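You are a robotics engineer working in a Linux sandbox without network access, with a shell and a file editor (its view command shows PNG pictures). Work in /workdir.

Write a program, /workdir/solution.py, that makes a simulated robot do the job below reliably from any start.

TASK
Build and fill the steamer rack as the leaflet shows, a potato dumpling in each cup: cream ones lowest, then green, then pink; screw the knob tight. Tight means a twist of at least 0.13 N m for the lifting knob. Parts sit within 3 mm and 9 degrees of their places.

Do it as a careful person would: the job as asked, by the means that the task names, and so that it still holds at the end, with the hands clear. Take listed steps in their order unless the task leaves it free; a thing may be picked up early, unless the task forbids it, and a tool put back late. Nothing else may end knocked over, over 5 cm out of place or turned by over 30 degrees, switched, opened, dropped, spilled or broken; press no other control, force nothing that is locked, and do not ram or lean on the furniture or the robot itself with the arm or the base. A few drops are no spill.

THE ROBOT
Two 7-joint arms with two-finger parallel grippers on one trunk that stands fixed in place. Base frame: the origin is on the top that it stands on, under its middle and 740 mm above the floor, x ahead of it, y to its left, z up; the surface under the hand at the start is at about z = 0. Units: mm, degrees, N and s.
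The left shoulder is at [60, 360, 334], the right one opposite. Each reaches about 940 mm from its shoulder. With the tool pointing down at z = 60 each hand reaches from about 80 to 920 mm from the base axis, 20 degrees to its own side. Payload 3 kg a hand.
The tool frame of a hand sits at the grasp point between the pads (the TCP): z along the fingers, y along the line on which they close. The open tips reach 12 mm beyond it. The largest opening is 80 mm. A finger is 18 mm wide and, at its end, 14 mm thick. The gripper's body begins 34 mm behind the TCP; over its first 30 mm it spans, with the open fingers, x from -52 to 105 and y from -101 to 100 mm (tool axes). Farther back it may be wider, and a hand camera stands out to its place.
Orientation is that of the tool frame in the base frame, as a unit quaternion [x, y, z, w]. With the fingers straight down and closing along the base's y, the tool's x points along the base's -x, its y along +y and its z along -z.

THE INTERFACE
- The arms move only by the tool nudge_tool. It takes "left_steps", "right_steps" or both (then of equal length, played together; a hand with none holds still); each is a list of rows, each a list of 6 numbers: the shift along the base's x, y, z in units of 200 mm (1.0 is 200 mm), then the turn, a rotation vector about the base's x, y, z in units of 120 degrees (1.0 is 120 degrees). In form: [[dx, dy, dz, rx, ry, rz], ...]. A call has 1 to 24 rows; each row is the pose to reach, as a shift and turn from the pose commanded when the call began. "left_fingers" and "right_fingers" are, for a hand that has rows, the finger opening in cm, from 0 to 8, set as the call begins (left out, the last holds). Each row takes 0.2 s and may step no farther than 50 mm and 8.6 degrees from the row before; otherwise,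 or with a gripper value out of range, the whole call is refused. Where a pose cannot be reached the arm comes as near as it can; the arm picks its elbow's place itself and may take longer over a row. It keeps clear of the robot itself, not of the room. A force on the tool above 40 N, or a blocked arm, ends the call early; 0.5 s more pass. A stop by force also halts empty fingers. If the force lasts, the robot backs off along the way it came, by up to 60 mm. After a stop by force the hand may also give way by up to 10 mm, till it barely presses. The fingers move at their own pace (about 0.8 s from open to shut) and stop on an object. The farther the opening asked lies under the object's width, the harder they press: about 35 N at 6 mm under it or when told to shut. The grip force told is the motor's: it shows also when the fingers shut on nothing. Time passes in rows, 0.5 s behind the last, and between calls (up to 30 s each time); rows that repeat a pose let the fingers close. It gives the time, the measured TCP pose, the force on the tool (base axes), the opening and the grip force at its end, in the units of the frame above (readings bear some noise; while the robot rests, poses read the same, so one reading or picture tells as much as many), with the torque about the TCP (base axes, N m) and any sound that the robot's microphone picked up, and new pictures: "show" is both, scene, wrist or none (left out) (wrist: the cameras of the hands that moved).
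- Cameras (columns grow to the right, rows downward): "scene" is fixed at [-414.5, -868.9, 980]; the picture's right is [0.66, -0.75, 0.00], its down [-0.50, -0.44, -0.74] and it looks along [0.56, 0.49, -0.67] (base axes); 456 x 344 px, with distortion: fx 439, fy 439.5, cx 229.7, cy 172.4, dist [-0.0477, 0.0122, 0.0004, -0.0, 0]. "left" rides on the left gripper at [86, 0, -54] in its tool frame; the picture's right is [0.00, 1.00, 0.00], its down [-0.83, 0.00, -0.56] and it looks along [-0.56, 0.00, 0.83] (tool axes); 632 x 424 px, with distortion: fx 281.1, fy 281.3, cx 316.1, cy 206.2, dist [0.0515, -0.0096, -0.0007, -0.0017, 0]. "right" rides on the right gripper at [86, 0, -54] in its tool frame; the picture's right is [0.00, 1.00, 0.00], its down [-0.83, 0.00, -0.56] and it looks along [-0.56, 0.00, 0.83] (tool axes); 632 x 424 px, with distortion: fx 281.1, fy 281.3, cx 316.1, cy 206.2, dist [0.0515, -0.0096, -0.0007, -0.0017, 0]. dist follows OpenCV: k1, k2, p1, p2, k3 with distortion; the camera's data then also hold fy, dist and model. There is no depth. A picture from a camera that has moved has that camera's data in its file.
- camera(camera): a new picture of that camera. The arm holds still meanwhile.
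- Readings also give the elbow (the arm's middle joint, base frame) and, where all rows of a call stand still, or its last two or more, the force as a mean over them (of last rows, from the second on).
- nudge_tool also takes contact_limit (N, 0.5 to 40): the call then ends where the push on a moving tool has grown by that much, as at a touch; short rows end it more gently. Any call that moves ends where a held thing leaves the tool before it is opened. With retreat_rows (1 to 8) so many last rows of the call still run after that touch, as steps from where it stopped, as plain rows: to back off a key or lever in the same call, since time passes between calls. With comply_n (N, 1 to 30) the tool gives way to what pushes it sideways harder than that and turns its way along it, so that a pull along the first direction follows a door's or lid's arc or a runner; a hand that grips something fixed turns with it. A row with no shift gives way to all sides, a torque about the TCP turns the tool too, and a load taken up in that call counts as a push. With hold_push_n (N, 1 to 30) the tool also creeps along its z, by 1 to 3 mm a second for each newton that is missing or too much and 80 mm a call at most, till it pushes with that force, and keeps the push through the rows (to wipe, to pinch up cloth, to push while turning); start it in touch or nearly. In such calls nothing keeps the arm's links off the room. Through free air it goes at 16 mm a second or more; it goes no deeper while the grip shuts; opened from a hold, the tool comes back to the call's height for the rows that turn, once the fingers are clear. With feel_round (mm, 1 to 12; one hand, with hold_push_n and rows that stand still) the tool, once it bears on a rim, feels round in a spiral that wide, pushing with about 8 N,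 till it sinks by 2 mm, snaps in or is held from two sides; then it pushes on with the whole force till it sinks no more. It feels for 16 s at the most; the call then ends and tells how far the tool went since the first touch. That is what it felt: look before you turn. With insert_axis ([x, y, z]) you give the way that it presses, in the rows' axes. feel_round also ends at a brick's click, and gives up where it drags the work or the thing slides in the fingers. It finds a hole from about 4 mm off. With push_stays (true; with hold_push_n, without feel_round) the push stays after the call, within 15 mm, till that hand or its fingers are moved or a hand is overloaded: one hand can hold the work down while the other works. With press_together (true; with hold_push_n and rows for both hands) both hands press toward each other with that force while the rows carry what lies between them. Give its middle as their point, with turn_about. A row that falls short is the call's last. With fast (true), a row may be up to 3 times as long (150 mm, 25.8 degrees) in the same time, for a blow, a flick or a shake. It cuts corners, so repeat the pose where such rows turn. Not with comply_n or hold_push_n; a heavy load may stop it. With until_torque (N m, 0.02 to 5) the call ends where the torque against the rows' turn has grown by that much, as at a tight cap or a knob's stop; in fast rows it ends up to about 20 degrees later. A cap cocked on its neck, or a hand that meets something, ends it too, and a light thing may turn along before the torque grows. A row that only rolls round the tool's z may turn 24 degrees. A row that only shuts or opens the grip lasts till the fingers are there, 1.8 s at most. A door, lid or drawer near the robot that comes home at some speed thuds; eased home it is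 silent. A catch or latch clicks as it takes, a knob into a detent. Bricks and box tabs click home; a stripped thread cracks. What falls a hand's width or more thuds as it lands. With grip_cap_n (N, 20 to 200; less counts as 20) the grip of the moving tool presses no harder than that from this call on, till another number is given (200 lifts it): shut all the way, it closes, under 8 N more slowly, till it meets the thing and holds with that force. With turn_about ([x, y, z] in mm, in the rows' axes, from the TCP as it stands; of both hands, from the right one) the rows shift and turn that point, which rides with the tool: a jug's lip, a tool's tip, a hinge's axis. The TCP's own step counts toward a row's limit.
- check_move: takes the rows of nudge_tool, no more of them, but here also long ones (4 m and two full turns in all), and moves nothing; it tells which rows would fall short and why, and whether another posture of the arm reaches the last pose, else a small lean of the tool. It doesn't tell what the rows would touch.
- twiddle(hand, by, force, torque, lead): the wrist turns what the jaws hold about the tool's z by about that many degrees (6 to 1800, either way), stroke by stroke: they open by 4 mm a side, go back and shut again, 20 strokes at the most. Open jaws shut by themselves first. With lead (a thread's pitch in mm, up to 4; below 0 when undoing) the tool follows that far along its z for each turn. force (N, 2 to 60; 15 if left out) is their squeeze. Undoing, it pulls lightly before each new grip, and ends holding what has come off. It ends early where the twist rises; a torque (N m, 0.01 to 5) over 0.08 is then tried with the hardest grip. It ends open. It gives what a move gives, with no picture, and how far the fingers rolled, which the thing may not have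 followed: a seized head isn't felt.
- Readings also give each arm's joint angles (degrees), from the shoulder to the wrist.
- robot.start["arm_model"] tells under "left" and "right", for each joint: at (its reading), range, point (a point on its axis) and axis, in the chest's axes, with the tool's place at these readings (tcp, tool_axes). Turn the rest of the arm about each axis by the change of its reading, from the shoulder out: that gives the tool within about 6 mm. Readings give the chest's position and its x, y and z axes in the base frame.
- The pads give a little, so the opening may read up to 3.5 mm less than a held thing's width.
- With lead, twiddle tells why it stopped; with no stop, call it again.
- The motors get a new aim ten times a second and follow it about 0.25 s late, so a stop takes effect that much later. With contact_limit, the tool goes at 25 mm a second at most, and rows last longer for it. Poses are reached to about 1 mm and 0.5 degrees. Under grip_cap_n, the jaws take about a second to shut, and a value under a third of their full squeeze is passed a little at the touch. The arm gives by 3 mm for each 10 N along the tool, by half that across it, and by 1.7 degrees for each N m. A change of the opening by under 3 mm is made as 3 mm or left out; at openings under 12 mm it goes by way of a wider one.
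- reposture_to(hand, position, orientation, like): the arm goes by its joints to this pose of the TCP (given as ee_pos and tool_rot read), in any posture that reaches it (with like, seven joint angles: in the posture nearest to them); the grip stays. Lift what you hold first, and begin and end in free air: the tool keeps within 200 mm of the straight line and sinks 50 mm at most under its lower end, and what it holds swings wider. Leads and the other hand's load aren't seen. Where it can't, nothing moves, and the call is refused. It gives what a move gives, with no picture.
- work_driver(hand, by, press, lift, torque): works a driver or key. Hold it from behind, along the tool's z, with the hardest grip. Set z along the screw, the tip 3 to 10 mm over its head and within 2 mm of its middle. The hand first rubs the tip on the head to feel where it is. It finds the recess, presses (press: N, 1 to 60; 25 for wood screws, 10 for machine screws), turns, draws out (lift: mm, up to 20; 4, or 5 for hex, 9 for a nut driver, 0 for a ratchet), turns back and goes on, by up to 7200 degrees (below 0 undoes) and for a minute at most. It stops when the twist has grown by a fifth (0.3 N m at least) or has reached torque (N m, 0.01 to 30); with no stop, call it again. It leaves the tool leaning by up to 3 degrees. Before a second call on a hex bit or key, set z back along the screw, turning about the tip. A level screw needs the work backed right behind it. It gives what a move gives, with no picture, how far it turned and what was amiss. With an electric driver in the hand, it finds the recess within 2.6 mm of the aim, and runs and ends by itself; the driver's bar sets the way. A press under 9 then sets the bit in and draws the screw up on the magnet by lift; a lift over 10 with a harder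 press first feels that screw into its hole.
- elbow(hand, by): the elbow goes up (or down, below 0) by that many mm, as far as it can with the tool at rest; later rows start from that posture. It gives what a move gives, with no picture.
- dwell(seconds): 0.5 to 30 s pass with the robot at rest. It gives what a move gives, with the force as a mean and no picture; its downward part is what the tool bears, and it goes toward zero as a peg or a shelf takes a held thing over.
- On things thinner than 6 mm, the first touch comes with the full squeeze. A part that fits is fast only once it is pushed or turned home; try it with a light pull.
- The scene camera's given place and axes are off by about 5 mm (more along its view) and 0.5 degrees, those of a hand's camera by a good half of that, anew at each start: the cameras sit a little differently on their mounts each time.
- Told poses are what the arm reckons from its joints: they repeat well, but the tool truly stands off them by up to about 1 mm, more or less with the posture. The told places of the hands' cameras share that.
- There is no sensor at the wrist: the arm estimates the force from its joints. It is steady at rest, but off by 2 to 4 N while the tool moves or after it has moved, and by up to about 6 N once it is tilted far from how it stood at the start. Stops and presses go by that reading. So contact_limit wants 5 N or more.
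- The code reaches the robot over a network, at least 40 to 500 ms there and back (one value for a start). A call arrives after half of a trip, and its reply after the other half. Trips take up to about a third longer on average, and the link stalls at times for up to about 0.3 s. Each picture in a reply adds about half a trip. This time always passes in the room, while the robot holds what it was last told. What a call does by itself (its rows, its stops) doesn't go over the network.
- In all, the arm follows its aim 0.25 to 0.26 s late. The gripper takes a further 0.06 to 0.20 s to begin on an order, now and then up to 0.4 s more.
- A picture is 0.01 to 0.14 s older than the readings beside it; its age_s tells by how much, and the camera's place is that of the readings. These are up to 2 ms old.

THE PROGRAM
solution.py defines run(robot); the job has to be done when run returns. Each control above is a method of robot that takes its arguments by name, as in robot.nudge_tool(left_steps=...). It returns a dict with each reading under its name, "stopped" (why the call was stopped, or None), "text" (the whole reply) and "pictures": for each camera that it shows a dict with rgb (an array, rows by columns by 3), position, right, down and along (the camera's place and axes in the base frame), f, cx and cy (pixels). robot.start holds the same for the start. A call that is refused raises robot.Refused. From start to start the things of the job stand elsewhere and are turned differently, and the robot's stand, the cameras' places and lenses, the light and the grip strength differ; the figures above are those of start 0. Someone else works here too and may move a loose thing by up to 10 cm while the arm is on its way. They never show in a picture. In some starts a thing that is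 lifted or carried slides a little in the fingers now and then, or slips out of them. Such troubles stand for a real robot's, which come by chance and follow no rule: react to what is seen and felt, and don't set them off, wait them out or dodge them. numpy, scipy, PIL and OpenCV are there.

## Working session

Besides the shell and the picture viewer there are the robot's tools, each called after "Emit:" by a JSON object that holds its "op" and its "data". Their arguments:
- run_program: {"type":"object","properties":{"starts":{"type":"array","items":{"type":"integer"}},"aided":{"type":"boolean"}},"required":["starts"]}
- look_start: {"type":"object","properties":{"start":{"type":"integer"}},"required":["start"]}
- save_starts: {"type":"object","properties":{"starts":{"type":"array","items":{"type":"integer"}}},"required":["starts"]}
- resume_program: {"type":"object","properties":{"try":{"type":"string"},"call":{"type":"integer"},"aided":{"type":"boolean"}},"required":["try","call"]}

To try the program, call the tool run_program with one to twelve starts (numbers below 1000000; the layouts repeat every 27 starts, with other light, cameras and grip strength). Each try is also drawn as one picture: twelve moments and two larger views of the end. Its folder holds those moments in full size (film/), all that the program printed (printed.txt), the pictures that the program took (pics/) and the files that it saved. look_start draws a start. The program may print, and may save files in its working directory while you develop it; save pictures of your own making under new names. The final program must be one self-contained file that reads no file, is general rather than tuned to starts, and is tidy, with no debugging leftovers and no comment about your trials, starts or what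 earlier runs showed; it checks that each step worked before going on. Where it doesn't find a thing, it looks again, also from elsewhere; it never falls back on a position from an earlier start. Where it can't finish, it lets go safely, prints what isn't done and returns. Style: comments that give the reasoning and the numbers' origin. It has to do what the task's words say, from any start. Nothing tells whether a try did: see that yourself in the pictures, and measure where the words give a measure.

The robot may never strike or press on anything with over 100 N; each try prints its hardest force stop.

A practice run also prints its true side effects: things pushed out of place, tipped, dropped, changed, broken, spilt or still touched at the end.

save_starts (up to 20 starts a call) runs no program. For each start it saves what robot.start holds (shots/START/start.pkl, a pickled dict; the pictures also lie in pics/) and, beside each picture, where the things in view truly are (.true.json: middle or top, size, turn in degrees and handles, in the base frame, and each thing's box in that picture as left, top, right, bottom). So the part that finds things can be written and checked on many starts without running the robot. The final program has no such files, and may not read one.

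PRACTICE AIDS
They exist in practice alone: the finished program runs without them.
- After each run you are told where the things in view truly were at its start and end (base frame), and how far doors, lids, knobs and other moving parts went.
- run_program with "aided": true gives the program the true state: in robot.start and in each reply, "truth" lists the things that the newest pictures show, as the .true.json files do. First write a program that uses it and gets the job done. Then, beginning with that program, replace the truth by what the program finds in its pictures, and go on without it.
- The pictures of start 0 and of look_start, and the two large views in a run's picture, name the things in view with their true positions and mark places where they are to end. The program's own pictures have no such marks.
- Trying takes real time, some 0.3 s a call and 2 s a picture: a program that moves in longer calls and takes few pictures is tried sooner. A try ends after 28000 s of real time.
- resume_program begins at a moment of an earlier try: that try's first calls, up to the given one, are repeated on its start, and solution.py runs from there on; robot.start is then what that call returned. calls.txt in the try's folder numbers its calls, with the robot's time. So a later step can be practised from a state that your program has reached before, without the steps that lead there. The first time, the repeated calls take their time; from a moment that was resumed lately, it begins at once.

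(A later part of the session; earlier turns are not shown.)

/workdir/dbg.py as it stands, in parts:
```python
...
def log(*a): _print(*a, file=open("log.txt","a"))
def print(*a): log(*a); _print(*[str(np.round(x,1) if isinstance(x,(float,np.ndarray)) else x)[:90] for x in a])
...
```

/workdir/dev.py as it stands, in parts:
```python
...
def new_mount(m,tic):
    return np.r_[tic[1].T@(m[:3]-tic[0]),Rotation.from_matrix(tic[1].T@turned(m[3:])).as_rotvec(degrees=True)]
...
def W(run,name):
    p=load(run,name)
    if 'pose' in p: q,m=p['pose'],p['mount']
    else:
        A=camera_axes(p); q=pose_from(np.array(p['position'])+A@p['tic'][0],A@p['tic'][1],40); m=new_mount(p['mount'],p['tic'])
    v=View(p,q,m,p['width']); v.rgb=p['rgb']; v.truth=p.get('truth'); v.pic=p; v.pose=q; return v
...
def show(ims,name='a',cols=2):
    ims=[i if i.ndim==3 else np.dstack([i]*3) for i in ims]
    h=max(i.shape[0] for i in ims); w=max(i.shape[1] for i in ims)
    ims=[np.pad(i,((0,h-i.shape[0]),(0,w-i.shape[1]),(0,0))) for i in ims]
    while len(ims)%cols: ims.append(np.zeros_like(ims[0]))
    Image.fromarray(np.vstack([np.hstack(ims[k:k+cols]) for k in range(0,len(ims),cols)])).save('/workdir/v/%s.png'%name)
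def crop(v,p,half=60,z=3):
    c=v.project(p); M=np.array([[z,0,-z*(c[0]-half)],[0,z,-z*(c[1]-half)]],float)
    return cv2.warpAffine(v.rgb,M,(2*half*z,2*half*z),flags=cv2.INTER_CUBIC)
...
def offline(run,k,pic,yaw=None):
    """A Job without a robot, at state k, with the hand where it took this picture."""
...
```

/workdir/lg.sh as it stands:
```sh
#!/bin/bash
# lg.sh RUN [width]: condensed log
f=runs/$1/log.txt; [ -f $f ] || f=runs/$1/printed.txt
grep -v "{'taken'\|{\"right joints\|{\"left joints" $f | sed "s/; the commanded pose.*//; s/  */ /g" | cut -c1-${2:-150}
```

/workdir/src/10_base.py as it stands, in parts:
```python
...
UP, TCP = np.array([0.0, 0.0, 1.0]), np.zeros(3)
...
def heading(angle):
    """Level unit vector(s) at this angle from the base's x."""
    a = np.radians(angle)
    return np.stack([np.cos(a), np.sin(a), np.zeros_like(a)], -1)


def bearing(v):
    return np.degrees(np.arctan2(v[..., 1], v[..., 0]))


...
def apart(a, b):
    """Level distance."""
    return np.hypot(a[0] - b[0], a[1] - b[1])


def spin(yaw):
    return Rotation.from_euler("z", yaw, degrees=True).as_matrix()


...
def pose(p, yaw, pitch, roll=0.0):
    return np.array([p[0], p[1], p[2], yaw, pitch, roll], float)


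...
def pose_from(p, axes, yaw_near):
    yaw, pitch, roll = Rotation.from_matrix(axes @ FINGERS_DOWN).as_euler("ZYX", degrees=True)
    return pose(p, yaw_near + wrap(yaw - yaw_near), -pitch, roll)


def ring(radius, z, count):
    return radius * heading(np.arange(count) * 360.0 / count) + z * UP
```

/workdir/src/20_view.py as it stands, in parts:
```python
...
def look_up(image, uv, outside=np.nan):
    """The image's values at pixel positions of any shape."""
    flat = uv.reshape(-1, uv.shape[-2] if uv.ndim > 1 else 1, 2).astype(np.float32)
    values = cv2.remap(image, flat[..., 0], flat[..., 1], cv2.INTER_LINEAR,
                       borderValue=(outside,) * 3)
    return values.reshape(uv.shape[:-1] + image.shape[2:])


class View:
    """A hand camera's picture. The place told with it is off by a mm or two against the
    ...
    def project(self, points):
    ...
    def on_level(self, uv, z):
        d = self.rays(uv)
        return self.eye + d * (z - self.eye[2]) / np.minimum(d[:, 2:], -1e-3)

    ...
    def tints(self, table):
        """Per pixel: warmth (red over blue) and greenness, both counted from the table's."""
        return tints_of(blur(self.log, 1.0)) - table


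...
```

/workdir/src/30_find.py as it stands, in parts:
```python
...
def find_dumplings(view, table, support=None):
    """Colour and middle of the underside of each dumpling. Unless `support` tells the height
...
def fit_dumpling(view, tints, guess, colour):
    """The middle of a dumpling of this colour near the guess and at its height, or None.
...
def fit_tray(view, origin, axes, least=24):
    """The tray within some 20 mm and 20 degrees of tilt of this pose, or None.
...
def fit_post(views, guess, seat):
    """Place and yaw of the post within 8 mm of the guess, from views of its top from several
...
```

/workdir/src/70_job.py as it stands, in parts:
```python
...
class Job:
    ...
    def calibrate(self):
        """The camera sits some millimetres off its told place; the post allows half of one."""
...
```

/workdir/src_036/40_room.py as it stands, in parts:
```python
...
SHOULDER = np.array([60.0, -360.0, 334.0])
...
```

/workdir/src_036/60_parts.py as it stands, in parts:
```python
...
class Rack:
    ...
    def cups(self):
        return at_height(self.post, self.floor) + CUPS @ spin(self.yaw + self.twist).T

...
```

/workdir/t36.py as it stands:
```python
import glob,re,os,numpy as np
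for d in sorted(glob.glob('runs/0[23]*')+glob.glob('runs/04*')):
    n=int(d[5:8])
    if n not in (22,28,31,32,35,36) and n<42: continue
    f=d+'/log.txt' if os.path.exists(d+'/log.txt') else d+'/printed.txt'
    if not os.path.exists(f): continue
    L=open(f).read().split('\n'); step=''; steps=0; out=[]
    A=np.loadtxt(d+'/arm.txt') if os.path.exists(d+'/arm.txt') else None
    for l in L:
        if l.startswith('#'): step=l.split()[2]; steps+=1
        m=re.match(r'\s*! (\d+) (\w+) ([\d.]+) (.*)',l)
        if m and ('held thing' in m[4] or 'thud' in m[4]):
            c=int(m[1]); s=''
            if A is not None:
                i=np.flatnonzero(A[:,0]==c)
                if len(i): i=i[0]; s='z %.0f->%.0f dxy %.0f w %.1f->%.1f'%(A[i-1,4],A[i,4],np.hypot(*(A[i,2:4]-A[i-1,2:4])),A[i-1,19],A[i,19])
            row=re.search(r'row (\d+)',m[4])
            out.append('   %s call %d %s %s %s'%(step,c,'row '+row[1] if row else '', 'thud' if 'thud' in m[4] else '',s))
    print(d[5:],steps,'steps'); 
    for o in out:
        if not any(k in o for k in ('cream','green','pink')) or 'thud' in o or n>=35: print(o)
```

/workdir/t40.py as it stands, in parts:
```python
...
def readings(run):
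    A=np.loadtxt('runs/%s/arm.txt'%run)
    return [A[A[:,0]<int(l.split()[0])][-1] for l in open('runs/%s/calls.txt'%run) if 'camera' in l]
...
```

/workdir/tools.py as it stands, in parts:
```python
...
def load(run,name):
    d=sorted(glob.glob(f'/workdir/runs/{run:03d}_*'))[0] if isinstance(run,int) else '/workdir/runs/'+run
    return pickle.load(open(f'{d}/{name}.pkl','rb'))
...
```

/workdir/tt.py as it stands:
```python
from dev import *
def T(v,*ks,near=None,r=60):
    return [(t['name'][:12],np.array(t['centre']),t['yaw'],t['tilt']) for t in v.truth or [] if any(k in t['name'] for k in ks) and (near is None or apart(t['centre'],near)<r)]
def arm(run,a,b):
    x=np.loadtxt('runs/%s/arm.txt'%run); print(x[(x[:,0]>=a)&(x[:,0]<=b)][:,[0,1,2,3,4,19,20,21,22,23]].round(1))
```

```bash
cd /workdir; cat > t42.py <<'EOF'
from tt import *
from t40 import readings
X=np.load('/tmp/X.npy'); out=[]; RD={}
for row in X:
    run='042_start%d'%row[0]; k=int(row[1]); Rd=RD.setdefault(run,None) or readings(run); RD[run]=Rd
    v=W(run,'%03d'%(k+3)); v4=W(run,'%03d'%(k+4)); R_=spin(v.pose[3]); d=R_.T@(v.tcp-Rd[k+2][2:5])
    out.append([*(row[5:7]-d[:2]),row[2],row[16],row[17],row[18],row[4]])
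o=np.array(out); r=np.hypot(o[:,0],o[:,1]); print(o[:,:2].mean(0),o[:,:2].std(0),np.percentile(r,[50,75,90,97,100])); print(o[np.argsort(-r)][:12])
ok=np.isfinite(o).all(1); print(np.corrcoef(o[ok].T)[:2].round(2))
EOF
python t42.py; for s in 93 94 98 99 101 102 105 106; do echo == $s; ./lg.sh 042_start$s 120 | grep -A9 "plan [0-3] .* \(27.3\|73.3\|119.3\) *\] \[" | grep "plan\|placed\|Look\|loose\|grip" | cut -c1-100| head -8; done
```

```text
[ 0.017 -0.129] [0.671 0.571] [0.666 1.002 1.416 1.659 2.146]
[[ -2.007   0.76  -25.     -9.556  -0.48   -3.     36.5  ]
 [  1.763  -1.114 -25.    -11.151   0.92    0.     36.5  ]
 [ -1.968   0.576 -35.     -8.917   0.01   -7.     37.2  ]
 [ -1.226   1.623 -25.     -9.915   0.22   -5.     37.4  ]
 [  1.092  -1.252 -50.     -9.749  -0.11   -3.     37.   ]
 [ -1.235  -1.077 -25.     -8.646   0.22   -6.     37.   ]
 [  1.593  -0.082 -25.    -11.261   0.72    0.     36.2  ]
 [ -1.028   1.195 -35.     -9.38    0.11  -17.     37.4  ]
 [  1.527   0.297 -25.     -9.512  -0.38   -9.     37.2  ]
 [  0.174  -1.494 -35.     -8.96    0.91  -11.     37.1  ]
 [ -1.276   0.66  -25.     -9.937   0.62  -11.     37.4  ]
 [  1.416   0.217 -25.    -11.687   0.52    0.     36.2  ]]
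[[ 1.   -0.23 -0.09 -0.24  0.04  0.03 -0.02]
 [-0.23  1.   -0.24 -0.11 -0.05 -0.18  0.03]]
== 93
== 94
== 98
== 99
 plan 0 [ 406.12 -155.17 27.3 ] [ 407.55 -152.7 53.11 60. -50. 0. ] [ 405.74 -150.15 64.11 60. -50. 
 grip [ 406.29 -151.01 53.11 60. -50. 0. ] [-0.09 0.21 -0.41] 37.4 0.4 1.0
 placed [-0.61 -0.73 17.8 ]
== 101
== 102
== 105
== 106
 plan 2 [ 384.48 -277.86 27.3 ] [ 385.91 -280.33 53.11 -60. -50. 0. ] [ 384.77 -282.56 64.11 -90. -5
 grip [ 386.19 -282.03 53.11 -60. -50. 0. ] [-0.29 -1.37 0.49] 37.0 1.2 1.0
 placed [-1.07 0.08 17.8 ]
```

```bash
cd /workdir; python t36.py | sed -n '/042_/,$p'; for s in 101 102 103 104 105; do echo == $s; ./lg.sh 042_start$s 125 | grep -B4 -A1 "Looking again" | grep -v "^--" | awk '{a[NR]=$0} END{for(i=1;i<=NR;i++) if(a[i] ~ /Looking/ && a[i] !~ /no dumpling can/){for(j=i-3;j<=i+1;j++) print a[j]; print ""}}'; done
```

```text
042_start101 35 steps
042_start102 33 steps
   pink call 720  thud z 68->225 dxy 98 w 37.4->37.2
042_start103 28 steps
   cream call 172  thud z 68->225 dxy 236 w 37.3->36.8
042_start104 29 steps
042_start105 36 steps
042_start106 34 steps
042_start93 31 steps
042_start94 29 steps
   tray call 71 row 5  z 22->57 dxy 0 w 24.3->0.0
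   tray call 153 row 4  z 22->54 dxy 1 w 24.3->0.0
042_start96 24 steps
042_start97 30 steps
042_start98 26 steps
   lid call 706 row 3  z 54->116 dxy 1 w 24.2->0.0
042_start99 27 steps
== 101
# 8 cream call 225 pic 51 t 360.9 cpu 44
 margins [7.68]
 plan 0 [ 228.8 -582.68 10. ] [ 228.27 -582.38 33.06 -30. -25. 0. ] [ 422.77 -146.78 64.18 30. -25. 0. ]
Looking again: the cream dumpling is not where it was
# 9 cream call 228 pic 52 t 367.0 cpu 46

 cup cream 1.58
 cup cream 2.46
 cup cream 1.3
Looking again: a cup is empty again
# 11 cream call 280 pic 65 t 445.5 cpu 55

 cup cream 2.32
 cup cream 1.08
# 12 cream call 302 pic 72 t 471.3 cpu 60
Looking again: no loose cream dumpling is in sight
# 13 cream call 302 pic 72 t 471.3 cpu 60

 lowered None [ 0.06 0.03 162. ] [-1.7 1.5 0. ]
 lid [-0.34 -0.49 3. ] 1.72
# 29 knob call 766 pic 169 t 1200.4 cpu 121
Looking again: the knob is not where it was
# 30 knob call 773 pic 170 t 1211.5 cpu 122

 post [ 0.1 -0.1 0. ] 0.17
 gap [ 1.56 0.63 10.62 10.86 11.06 3.18 2.84 4.53] -0.03
# 31 knob call 799 pic 178 t 1245.3 cpu 128
Looking again: no loose knob is in sight
# 32 knob call 799 pic 178 t 1245.3 cpu 128

== 102
 grip [ 290.36 -410.41 33.22 15. -35. 0. ] [ 0.34 -2.09 0.38] 37.4 1.0 8.23
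 in hand [ 0.98 -0.36 0. ] [0. 0. 0.]
 ! 720 nudge_tool 1172.1 {'heard': 'thud'}
Looking again: the pink dumpling is not in the fingers as it was
# 23 pink call 722 pic 139 t 1175.2 cpu 95

# 29 knob call 875 pic 174 t 1410.2 cpu 115
 seen knob [ 473.89 -232.57 0. ] [ 0.93 -0.49 0. ] 0.0
 grip [ 473.89 -232.57 23. 145. 24. 0. ] [ 0.11 0.87 -0. ] 34.6 35.7 10.73
Looking again: the knob is not in the fingers as it was
# 30 knob call 888 pic 176 t 1431.8 cpu 116

== 103
 post [-1. 0.2 0. ] -3.54
# 0 tray call 29 pic 9 t 45.0 cpu 10
 stand [ 375.36 -204.49 0. ] [ 379.07 -204.38 0. ] 29.54 39.0 [ 375.36 -204.49 168. 86.46 0. 0. ] 8.0
Looking again: the rack has been moved
# 1 tray call 33 pic 10 t 51.1 cpu 11

 grip [ 366.73 -608.97 33.06 -15. -25. 0. ] [-0.23 -1.03 0.44] 37.3 1.2 8.38
 in hand [-0.2 -0.12 0. ] [0. 0. 0.]
 ! 172 nudge_tool 272.1 {'heard': 'thud'}
Looking again: the cream dumpling is not in the fingers as it was
# 6 cream call 174 pic 42 t 275.8 cpu 32

== 104
# 24 pink call 695 pic 137 t 1048.6 cpu 103
 POST? None
 POST? None
Looking again: the post was not found
# 25 pink call 731 pic 149 t 1087.2 cpu 110

== 105
 lowered None [ 0.6 -0.48 163.19] [ 1.2 2.5 -0.7]
 lid [-0.23 -0.71 3. ] 1.88
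# 30 knob call 774 pic 169 t 1119.7 cpu 120
Looking again: there is no room to take the knob
# 31 knob call 775 pic 169 t 1122.1 cpu 122

# 32 knob call 800 pic 177 t 1151.9 cpu 128
 seen knob [ 486.49 -235.76 0. ] [ 1.03 -0.91 0. ] 0.0
 grip [ 486.49 -235.76 23. 140. 24. 0. ] [0.71 0.56 0.2 ] 34.6 44.7 11.0
Looking again: the knob is not in the fingers as it was
# 33 knob call 810 pic 179 t 1166.0 cpu 128
```

```bash
cd /workdir; cat > t43.py <<'EOF'
from tt import *
ims=[]
for run,n,k in (('042_start101','052','plain'),('042_start101','170','knob'),('042_start102','175','knob'),('042_start102','176','knob'),('042_start105','179','knob'),('042_start104','138','foot')):
    v=W(run,n); print(run,n,v.pose,T(v,k)); ims.append(v.rgb)
show(ims)
EOF
python t43.py | cut -c1-500; ./lg.sh 042_start101 125 | sed -n '/^# 8 /,/^# 15 /p' | grep -v "in hand\|dots"; ./lg.sh 042_start104 125 | sed -n '/^# 21 /,/^# 27 /p' | grep -v "in hand\|dots"
```

```text
042_start101 052 [ 228.21 -581.94   66.44  -30.02  -25.05   -0.19] [('plain dumpli', array([ 392., -234.,   42.]), -172.0, 0), ('plain dumpli', array([ 452., -207.,   42.]), -60.0, 0), ('plain dumpli', array([ 364., -177.,   42.]), -42.0, 0), ('plain dumpli', array([ 236., -446.,   25.]), -93.0, 0)]
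042_start101 170 [ 525.84 -265.66   54.95  130.04   24.27   -0.27] []
042_start102 175 [ 474.81 -229.58   55.12  145.22   24.34   -0.41] []
042_start102 176 [ 475.86 -229.2    57.47  145.16   23.92   -0.23] []
042_start105 179 [ 489.29 -234.02   57.32  140.13   24.08   -0.08] []
042_start104 138 [ 401.7  -163.61  307.13   60.21  -32.06    0.17] [('steamer foot', array([ 378., -204.,   94.]), -154.0, 0)]
# 8 cream call 225 pic 51 t 360.9 cpu 44
 margins [7.68]
 plan 0 [ 228.8 -582.68 10. ] [ 228.27 -582.38 33.06 -30. -25. 0. ] [ 422.77 -146.78 64.18 30. -25. 0. ]
Looking again: the cream dumpling is not where it was
# 9 cream call 228 pic 52 t 367.0 cpu 46
 post [ 0.1 -0.2 0. ] -0.36
 cup cream 1.25
 cup cream 1.88
 cup cream 1.17
# 10 cream call 249 pic 59 t 395.3 cpu 53
 margins [6.53]
 plan 0 [ 236.29 -446.39 10. ] [ 236.73 -446.82 33.22 -45. -35. 0. ] [ 424.21 -146.47 64.49 30. -35. 0. ]
 seen cream [ 237.58 -445.94 10. ] [1.28 0.44 0. ] 0.0
 grip [ 238.01 -446.38 33.22 -45. -35. 0. ] [ 0.49 -0.72 -0.12] 37.2 1.2 6.17
 placed [-2.13 0.01 17.8 ]
 cup cream 1.58
 cup cream 2.46
 cup cream 1.3
Looking again: a cup is empty again
# 11 cream call 280 pic 65 t 445.5 cpu 55
 post [-0.1 0.1 0. ] 0.51
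 cup cream 1.12
 cup cream 2.32
 cup cream 1.08
# 12 cream call 302 pic 72 t 471.3 cpu 60
Looking again: no loose cream dumpling is in sight
# 13 cream call 302 pic 72 t 471.3 cpu 60
 post [0.3 0. 0. ] -0.59
 cup cream 0.99
 cup cream 1.44
 cup cream 2.07
 cup cream 1.36
# 14 tray call 326 pic 80 t 501.7 cpu 65
 post [-0.3 0.1 0. ] 0.73
 seen tray [247.27 -22.28 0.25] [ 1.26 -1.02 0.25] -3.04
 grip [247.43 -19.28 22. 86.96 -45. 0. ] [ 0.37 -0.02 0.7 ] 24.3 30.5 11.0
 bias [0. 0.32 0. ]
 lowest [ 409.91 -190.56 96.83 26.08 -44.23 -0.46] 3
 stud [array([ 0.16, -0.1 , 189. ])] [ 0.38 0.26 177.15]
 wiggled None [ -0.35 0. 167.88] [-1. 0.2 -0.6]
 lowered None [-0.54 0.74 72.88] [-2.4 1.1 0.8]
 seated [-0.2 -0.15 0.2 ] -0.3 0.13
# 15 tube call 362 pic 89 t 556.6 cpu 70
# 21 pink call 639 pic 127 t 963.0 cpu 94
 margins [7.52 7.61]
 plan 3 [ 301.9 -461.77 10. ] [ 301.29 -461.77 33.06 0. -25. 0. ] [ 362.19 -247.38 156.18 -70. -25. 0. ]
 seen pink [ 301.71 -462.3 10. ] [-0.19 -0.53 0. ] 0.0
 grip [ 301.1 -462.3 33.06 0. -25. 0. ] [ 0.4 -1.1 0.34] 37.5 1.5 8.38
 placed [-0.97 -1.92 17.8 ]
# 22 pink call 664 pic 132 t 1002.7 cpu 99
 margins [7.52]
 plan 2 [ 385.27 -447.09 10. ] [ 384.68 -447.25 33.06 15. -25. 0. ] [ 333.37 -188.2 156.18 120. -25. 0. ]
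 seen pink [ 386.23 -447.83 10. ] [ 0.96 -0.74 0. ] 0.0
 grip [ 385.65 -447.99 33.06 15. -25. 0. ] [ 0.65 -0.91 0.44] 37.1 1.6 8.38
 placed [ 2.05 -1.27 17.8 ]
# 23 pink call 695 pic 137 t 1048.6 cpu 102
Looking again: no dumpling can be brought to an empty cup
# 24 pink call 695 pic 137 t 1048.6 cpu 103
 POST? None
 POST? None
Looking again: the post was not found
# 25 pink call 731 pic 149 t 1087.2 cpu 110
 post [-0.2 -0.8 0. ] -0.67
 cup pink 1.75
 cup pink 2.48
 cup pink 1.77
 cup pink 1.59
 lid [-9.96 -0.93 13.98] 1.22
# 26 lid call 755 pic 157 t 1114.3 cpu 116
 POST? None
 post [0.2 0.4 0. ] 0.39
 seen lid [417.12 200.76 12. ] [-0.4 0.45 12. ] 75.6
 grip [417.12 200.76 19.5 85. -35. 0. ] [ 1.28 0.14 -0.4 ] 24.4 31.2 11.0
 square 3.2
 lowest [ 379.55 -203.02 181.1 33.94 -34.91 -0.21] 0
 square 2.97
 square 2.49
 stud [array([ -0.01, -0.48, 189. ])] [ -0.6 0.18 177.2 ]
 square 2.95
 wiggled None [ 0.61 0.4 167.9 ] [ 2.7 -0.1 -2.7]
 lowered None [ 0.14 -0.09 162.9 ] [ 3. -1. -3.1]
 lid [-0.38 0. 3. ] 1.78
# 27 knob call 806 pic 170 t 1176.5 cpu 120
```

View /workdir/v/a.png

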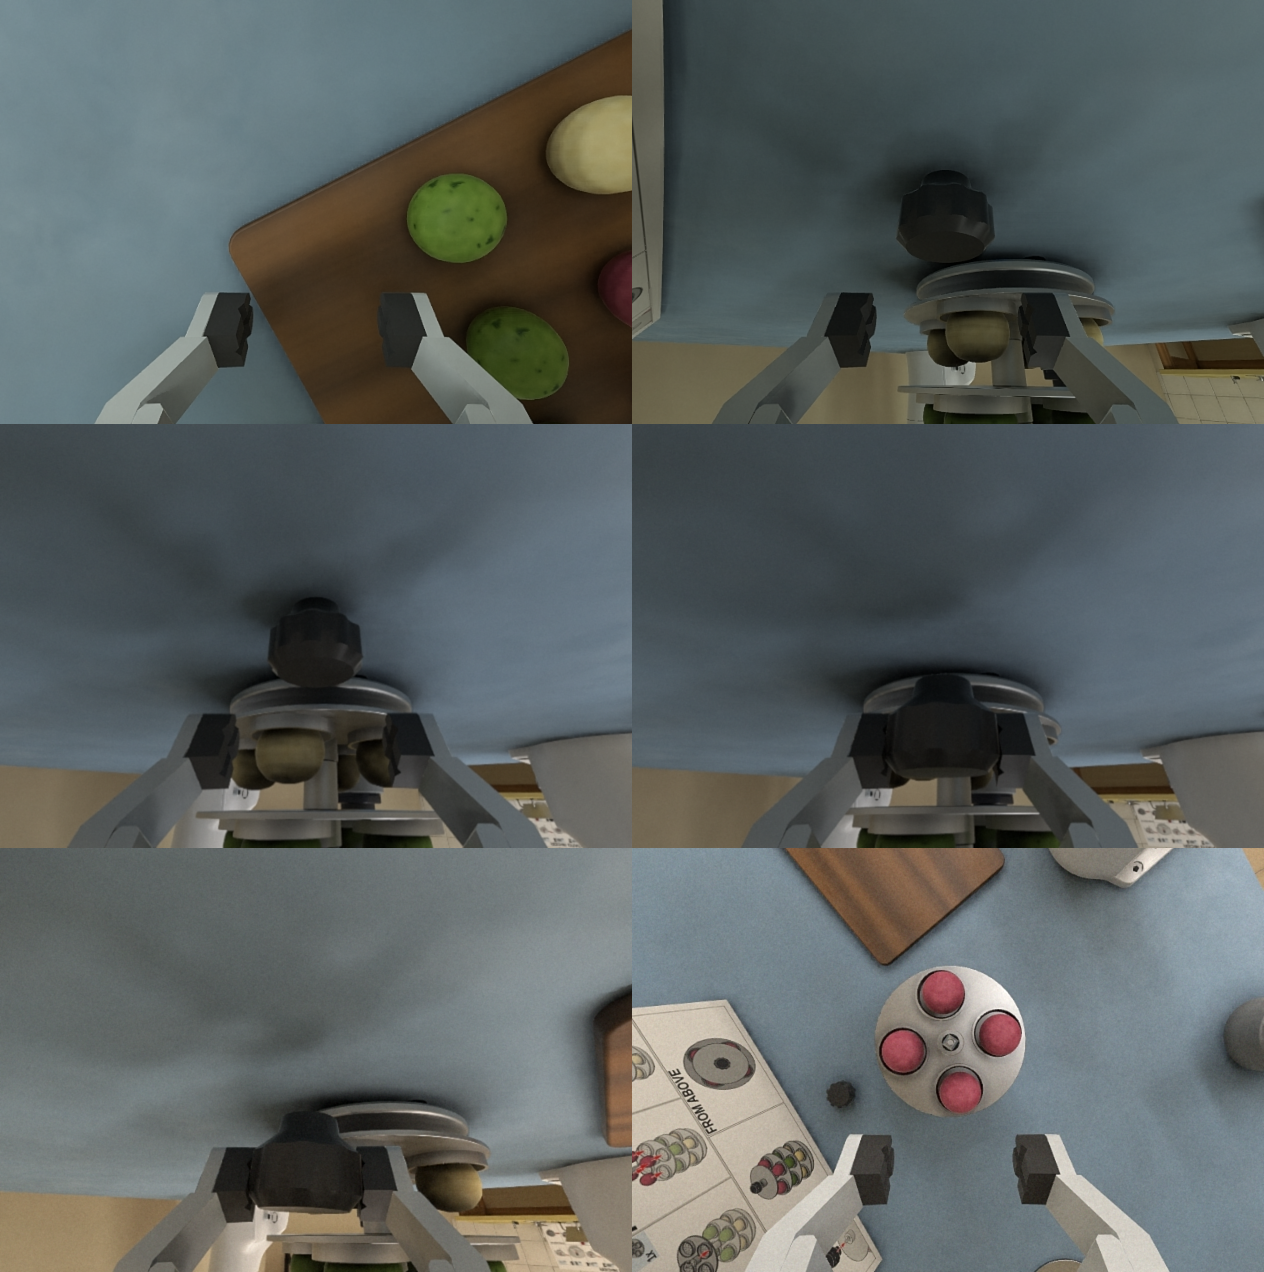

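```bash
cd /workdir; for s in 93 106; do ./lg.sh 042_start$s 125 | grep -B5 -A1 "empty again"; done; ./lg.sh 042_start101 125 | sed -n '/^# 3 /,/^# 9 /p' | grep -v "in hand\|dots"; cat > t43.py <<'EOF'
from tt import *
ims=[]
for run,n,k in (('042_start101','065',11),('042_start101','066',11)):
    v=W(run,n); job=offline(run,k,n); print(run,n,v.pose,T(v,'plain')); ims.append(crop(v,job.rack.post+40*UP,100,3))
    print(find_dumplings(v,job.table,27.3))
    for c in job.rack.cups(): print(fit_dumpling(v,v.tints(job.table),c+17.8*UP,'cream'), np.median(look_up(v.tints(job.table),v.project(c+17.8*UP+ring(7,0,12))),axis=0))
show(ims)
EOF
python t43.py | cut -c1-400
```

```text
 placed [-0.31 1.32 17.8 ]
 cup cream 1.01
 cup cream 1.52
 cup cream 0.49
 cup cream 4.52
Looking again: a cup is empty again
# 9 cream call 259 pic 57 t 418.2 cpu 43
 placed [-1.07 0.08 17.8 ]
 cup cream 2.71
 cup cream 0.87
 cup cream 3.8
 cup cream 4.97
Looking again: a cup is empty again
# 10 cream call 294 pic 62 t 442.1 cpu 44
# 3 cream call 116 pic 28 t 175.6 cpu 18
 margins [7.85 7.74 7.76 7.55]
 plan 3 [ 372.53 -589.68 10. ] [ 371.93 -589.57 33.06 -10. -25. 0. ] [ 452.32 -207.1 64.18 20. -25. 0. ]
 seen cream [ 374.75 -589.39 10. ] [2.21 0.28 0. ] 0.0
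 grip [ 374.15 -589.29 33.06 -10. -25. 0. ] [ 0.55 -0.71 0.44] 37.2 1.4 8.38
 placed [ 0.42 -0.84 17.8 ]
# 4 cream call 144 pic 33 t 226.3 cpu 25
 margins [7.73 7.53 7.57]
 plan 1 [ 300.68 -585.91 10. ] [ 300.47 -586.48 33.06 70. -25. 0. ] [ 363.6 -176.44 64.18 120. -25. 0. ]
 seen cream [ 302.34 -585.12 10. ] [1.66 0.8 0. ] 0.0
 grip [ 302.14 -585.69 33.06 70. -25. 0. ] [0.06 0.09 0.54] 37.6 1.6 8.38
 placed [-1.97 -1.43 17.8 ]
# 5 cream call 173 pic 38 t 278.1 cpu 33
Looking again: no dumpling can be brought to an empty cup
# 6 cream call 173 pic 38 t 278.1 cpu 34
 post [-0.2 0.1 0. ] 0.11
 cup cream 2.5
 cup cream 1.41
# 7 cream call 194 pic 45 t 306.8 cpu 40
 margins [6.51 7.42]
 plan 2 [ 235.01 -557.4 10. ] [ 235.11 -556.8 33.06 -100. -25. 0. ] [ 392.28 -235.56 64.18 -70. -25. 0. ]
 seen cream [ 230.31 -582.37 10. ] [ -4.7 -24.97 0. ] 0.0
 seen cream [ 230.81 -581.4 10. ] [0.5 0.97 0. ] 0.0
 grip [ 230.21 -581.45 33.06 5. -25. 0. ] [ 0.69 -0.85 0.84] 37.0 2.0 2.86
 placed [-0.97 1.03 17.8 ]
# 8 cream call 225 pic 51 t 360.9 cpu 44
 margins [7.68]
 plan 0 [ 228.8 -582.68 10. ] [ 228.27 -582.38 33.06 -30. -25. 0. ] [ 422.77 -146.78 64.18 30. -25. 0. ]
Looking again: the cream dumpling is not where it was
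# 9 cream call 228 pic 52 t 367.0 cpu 46
042_start101 065 [ 431.02 -154.54  309.91   60.2   -31.64   -0.07] [('plain dumpli', array([ 392., -234.,   42.]), -172.0, 0), ('plain dumpli', array([ 452., -207.,   42.]), -60.0, 0), ('plain dumpli', array([ 364., -177.,   42.]), -43.0, 0), ('plain dumpli', array([ 422., -148.,   42.]), -13.0, 0)]
[('cream', array([ 393.32, -235.02,   27.3 ])), ('cream', array([ 454.93, -206.11,   27.3 ])), ('cream', array([ 364.53, -176.12,   27.3 ])), ('green', array([ 385.82, -377.98,   27.3 ])), ('pink', array([ 382.76, -440.33,   27.3 ])), ('pink', array([ 317.33, -373.6 ,   27.3 ])), ('pink', array([ 249.94, -368.09,   27.3 ]))]
None [0.68 0.1 ]
[ 364.55 -176.13   41.8 ] [0.66 0.09]
[ 393.31 -235.01   41.8 ] [0.66 0.09]
[ 454.76 -207.57   41.8 ] [0.66 0.09]
042_start101 066 [ 440.63 -164.6   309.22   40.19  -32.16   -0.03] [('plain dumpli', array([ 392., -234.,   42.]), -172.0, 0), ('plain dumpli', array([ 452., -207.,   42.]), -60.0, 0), ('plain dumpli', array([ 364., -177.,   42.]), -43.0, 0), ('plain dumpli', array([ 422., -148.,   42.]), -13.0, 0)]
[('cream', array([ 392.56, -235.15,   27.3 ])), ('cream', array([ 453.12, -208.98,   27.3 ])), ('cream', array([ 364.09, -176.3 ,   27.3 ])), ('green', array([ 378.35, -506.39,   27.3 ])), ('green', array([ 385.87, -378.  ,   27.3 ])), ('pink', array([ 382.52, -442.01,   27.3 ])), ('pink', array([ 316.85, -373.71,   27.3 ]))]
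None [0.68 0.1 ]
[ 364.01 -178.73   41.8 ] [0.65 0.09]
[ 392.54 -235.14   41.8 ] [0.66 0.09]
[ 453.09 -209.     41.8 ] [0.66 0.1 ]
```

View /workdir/v/a.png

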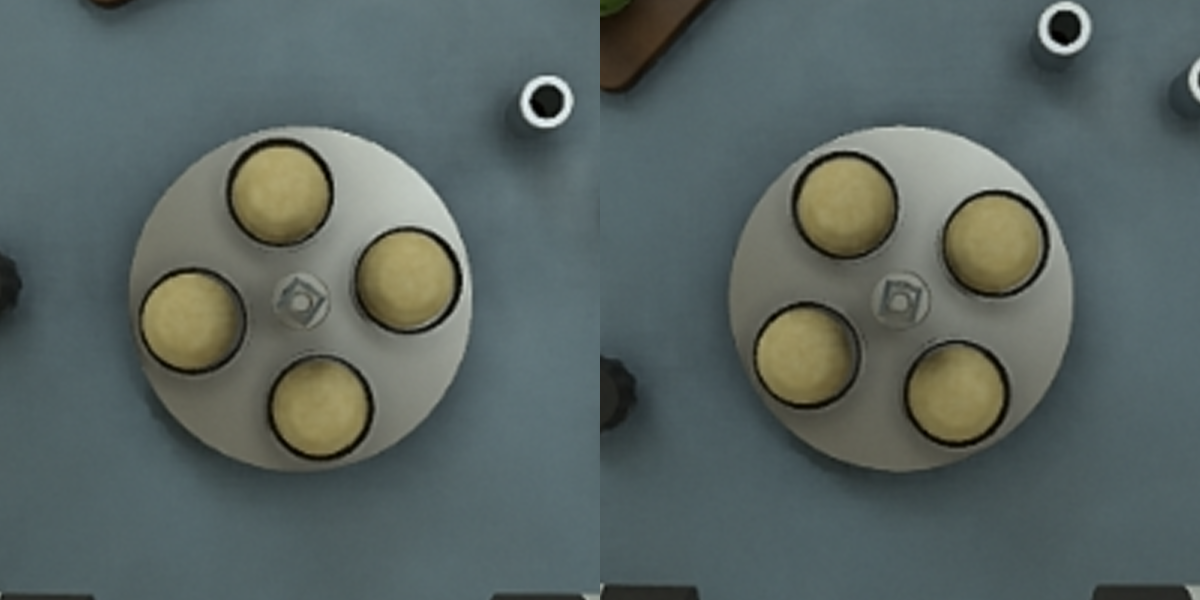

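```bash
cd /workdir; cat > t43.py <<'EOF'
from tt import *
run='042_start101'
for k in (6,7,8): print(k,[(t.kind,t.at.round()) for t in offline(run,k,'040').things if t.kind=='cream'])
job=offline(run,7,'040'); ims=[]
for n in ('040','041','042'):
    v=W(run,n); print(n,v.eye,[(c,a.round(1)) for c,a in find_dumplings(v,job.table) if c=='cream']); ims.append(crop(v,[235,-570,25],50,4))
show(ims,cols=3)
EOF
python t43.py | cut -c1-400
```

```text
6 [('cream', array([ 236., -446.,   10.])), ('cream', array([ 229., -582.,   10.])), ('cream', array([ 310., -560.,   10.])), ('cream', array([ 365., -177.,   27.]))]
7 [('cream', array([ 236., -446.,   10.])), ('cream', array([ 229., -583.,   10.])), ('cream', array([ 235., -557.,   10.]))]
8 [('cream', array([ 236., -446.,   10.])), ('cream', array([ 229., -583.,   10.]))]
040 [ 417.38 -429.66  424.19] [('cream', array([ 455. , -198.1,   10. ])), ('cream', array([ 361.6, -165.1,   10. ])), ('cream', array([ 236.2, -446.3,   10. ])), ('cream', array([ 228.8, -582.7,   10. ]))]
041 [ 417.77 -129.86  423.39] [('cream', array([ 453.6, -211.7,   10. ])), ('cream', array([ 236.4, -447.2,   10. ])), ('cream', array([ 362.8, -179.7,   10. ])), ('cream', array([ 235. , -557.4,   10. ]))]
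042 [417.27 170.54 423.49] [('cream', array([ 361.9, -193.2,   10. ]))]
```

View /workdir/v/a.png

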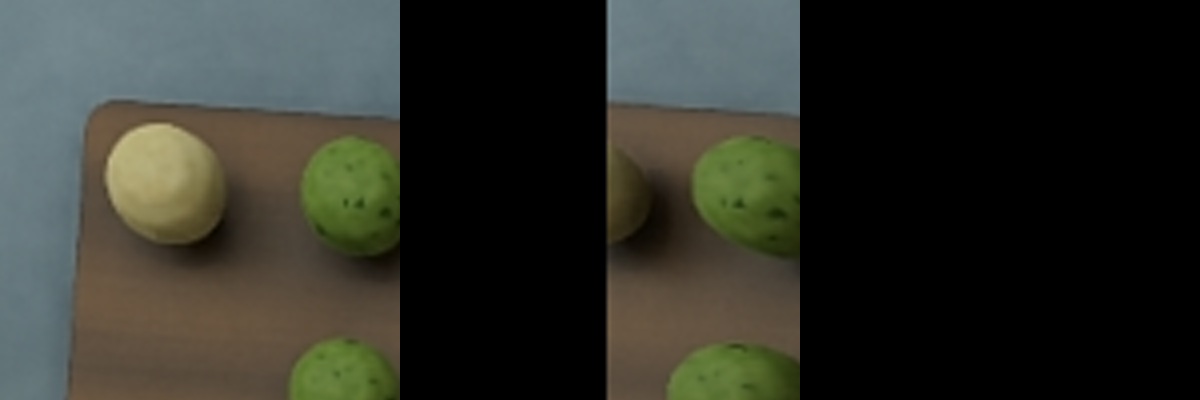

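```bash
cd /workdir; cat tools.py | head -30; for f in runs/041_*/log.txt; do awk -v f=$f '$1=="T"{n++; if($NF>8) print f,n,$2,$3,$4,"tilt",$NF,"r2",$(NF-7),$(NF-6),$(NF-5)} $1=="gone"{print f,n,$0}' $f; done; ls runs/041_start80/pics | head; ls runs/041_start80/pics | wc -l
```

```text
import pickle, numpy as np, cv2, glob, sys
def load(run,name):
    d=sorted(glob.glob(f'/workdir/runs/{run:03d}_*'))[0] if isinstance(run,int) else '/workdir/runs/'+run
    return pickle.load(open(f'{d}/{name}.pkl','rb'))
def proj(p,X):
    X=np.asarray(X,float)-p['position']
    z=X@p['along']; x=X@p['right']/z; y=X@p['down']/z
    k1,k2,p1,p2,k3=p['dist']; r2=x*x+y*y; g=1+k1*r2+k2*r2*r2
    xd=x*g+2*p1*x*y+p2*(r2+2*x*x); yd=y*g+p1*(r2+2*y*y)+2*p2*x*y
    return np.stack([p['cx']+p['f']*xd,p['cy']+p['fy']*yd],-1)
def ray(p,uv):
    K=np.array([[p['f'],0,p['cx']],[0,p['fy'],p['cy']],[0,0,1]])
    n=cv2.undistortPoints(np.asarray(uv,float).reshape(-1,1,2),K,np.array(p['dist'],float)).reshape(-1,2)
    return n[:,:1]*p['right']+n[:,1:]*p['down']+p['along']
def onz(p,uv,z):
    d=ray(p,uv); return p['position']+d*((z-p['position'][2])/d[:,2:])
def top(p,c,z,half,res):
    n=int(2*half/res); a=(np.arange(n)-(n-1)/2)*res
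    Y,X=np.meshgrid(c[1]-a,c[0]-a)
    uv=proj(p,np.stack([X,Y,np.full_like(X,z)],-1)).astype(np.float32)
    return cv2.remap(p['rgb'],uv[...,0],uv[...,1],cv2.INTER_CUBIC)
def save(name,ims,cols=2,scale=1):
    ims=[cv2.resize(np.ascontiguousarray(i),None,fx=scale,fy=scale,interpolation=cv2.INTER_CUBIC if scale>=1 else cv2.INTER_AREA) for i in ims]
    ims=[i if i.ndim==3 else np.dstack([i]*3) for i in ims]
    h=max(i.shape[0] for i in ims); w=max(i.shape[1] for i in ims)
    rows=(len(ims)+cols-1)//cols; G=np.zeros((rows*h,cols*w,3),np.uint8)
    for k,i in enumerate(ims): G[k//cols*h:k//cols*h+i.shape[0],k%cols*w:k%cols*w+i.shape[1]]=i
    cv2.imwrite(f'/workdir/v/{name}.png',G[...,::-1])
def plane(p,o,u,v,ur,vr,res,grid=10):
    a=np.arange(ur[0],ur[1],res); b=np.arange(vr[1],vr[0],-res)
runs/041_start53/log.txt 18 gone cream 0
runs/041_start59/log.txt 40 gone cream 0
runs/041_start59/log.txt 53 37 4.5 -15 tilt 105 r2 6.3 30.9 -30.9
runs/041_start60/log.txt 13 37 4.5 -45 tilt 132 r2 33.7 27.4 -31.7
runs/041_start64/log.txt 3 gone cream 0
000_left.json
000_left.png
000_right.json
000_right.png
000_scene.json
000_scene.png
005_right.json
005_right.png
008_right.json
008_right.png
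530
```

```bash
cd /workdir; cat > conv.py <<'EOF'
"""Rewrites the pickled looks and states of older runs for the View that is placed by the hand's readings."""
from tt import *
import dev; dev.say=lambda *a:None
for d in sorted(sum([glob.glob('runs/%s_*'%p) for p in sys.argv[1:]],[])):
    run=d[5:]; A=np.loadtxt(d+'/arm.txt')
    cams=[int(l.split()[0]) for l in open(d+'/calls.txt') if 'camera' in l]
    P=[load(run,'%03d'%(k+1)) for k in range(len(cams))]
    if 'pose' in P[0]: continue
    for p,c in zip(P,cams):
        a=A[A[:,0]<c][-1]; R_=Rotation.from_quat(a[5:9]).as_matrix()
        p['pose']=pose_from(a[2:5],R_,bearing(a[2:5]-SHOULDER)+40); p['call']=c
    m0=new_mount(np.zeros(6),P[0]['tic']); st=pickle.load(open(d+'/state00.pkl','rb'))
    vs=[View(p,p['pose'],m0,p['width']) for p in P[3:6]]
    fits=[fit_tray(v,v.on_level(v.K[:2,2],0)[0],np.eye(3),36) for v in vs]
    m,sl=calibrate(vs,fits,m0); print(run,m,sl)
    for k,p in enumerate(P): p['mount']=m; pickle.dump(p,open(d+'/%03d.pkl'%(k+1),'wb'))
    for f in glob.glob(d+'/state*.pkl'):
        st=pickle.load(open(f,'rb')); st.pop('tic'); st['mount']=m; pickle.dump(st,open(f,'wb'))
EOF
python conv.py 036 042; cat > t44.py <<'EOF'
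from tt import *
import dev; dev.say=lambda *a:None
import re
for d in sorted(glob.glob('runs/042_*')+glob.glob('runs/036_*')):
    run=d[5:]; P=[load(run,os.path.basename(f)[:3]) for f in sorted(glob.glob(d+'/[0-9][0-9][0-9].pkl'))]
    marks=[l.split() for l in open(d+'/log.txt') if l.startswith('#')]; k=0; out=[]
    while k<len(P)-2:
        q=np.array([p['pose'] for p in P[k:k+3]])
        if (abs(q[:,4]+25)<1.5).all() and (q[:,2]>170).all() and np.ptp(q[:,2])<3 and np.ptp(q[:,3])<3 and 20<apart(q[0],q[1])<60:
            m=[m for m in marks if int(m[6])>k+2][:1] or marks[-1:]
            job=offline(run,int(m[0][1]),'%03d'%(k+1)); m0=[m for m in marks if int(m[6])<=k][-1:]
            seat=offline(run,int(m0[0][1]),'%03d'%(k+1)).rack.seat if m0 else 24
            vs=[W(run,'%03d'%(k+1+j)) for j in range(3)]
            guess=np.mean([vs[0].eye,vs[2].eye],0)+4.7*heading(q[0,3]); r=fit_post(vs,guess,seat)
            out.append('%d:%s'%(seat,'FAIL@%d'%(k+1) if r is None else 'ok')); k+=3
        else: k+=1
    print(run,' '.join(o for o in out if 'FAIL' in o),len(out))
EOF
python t44.py
```

```text
036_start88 [ 85.93  -1.01 -55.91 -27.23 -26.73  87.12] 0.12715119056706264
036_start90 [ 85.52  -0.76 -55.68 -26.97 -26.61  87.16] 0.16379361042347138
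042_start101 [ 86.12   0.63 -52.91 -26.71 -26.96  87.14] 0.1541576470679873
042_start102 [ 83.69   1.77 -52.96 -26.79 -26.33  87.5 ] 0.2145210048398006
042_start103 [ 83.75   1.78 -54.81 -27.15 -26.42  87.62] 0.08710372435508332
042_start104 [ 88.56  -1.95 -56.86 -26.96 -26.94  87.09] 0.14633922443489034
042_start105 [ 87.39   3.47 -51.39 -26.88 -26.49  87.37] 0.1348764491240632
042_start106 [ 88.95   2.49 -56.6  -26.96 -26.49  87.16] 0.08954518172472598
042_start93 [ 83.1   -1.8  -52.07 -26.8  -26.6   87.2 ] 0.14778430309860596
042_start94 [ 86.72   0.91 -54.33 -27.07 -26.78  87.11] 0.1464217472912804
042_start96 [ 88.87   3.17 -60.66 -27.22 -26.66  87.05] 0.07950249506423102
042_start97 [ 87.06   2.56 -53.   -26.67 -26.99  86.84] 0.07218173352109745
042_start98 [ 86.77  -0.57 -54.   -27.07 -26.93  87.31] 0.10317613987666031
042_start99 [ 86.59  -2.7  -56.75 -26.89 -26.82  86.98] 0.138410200365068
036_start88  15
036_start90 24:FAIL@11 9
042_start101  13
042_start102 24:FAIL@11 13
042_start103  9
042_start104 162:FAIL@142 162:FAIL@154 12
042_start105  13
042_start106  12
042_start93  11
042_start94 24:FAIL@23 13
042_start96 162:FAIL@132 7
042_start97 70:FAIL@50 15
042_start98 162:FAIL@122 10
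042_start99  8
```

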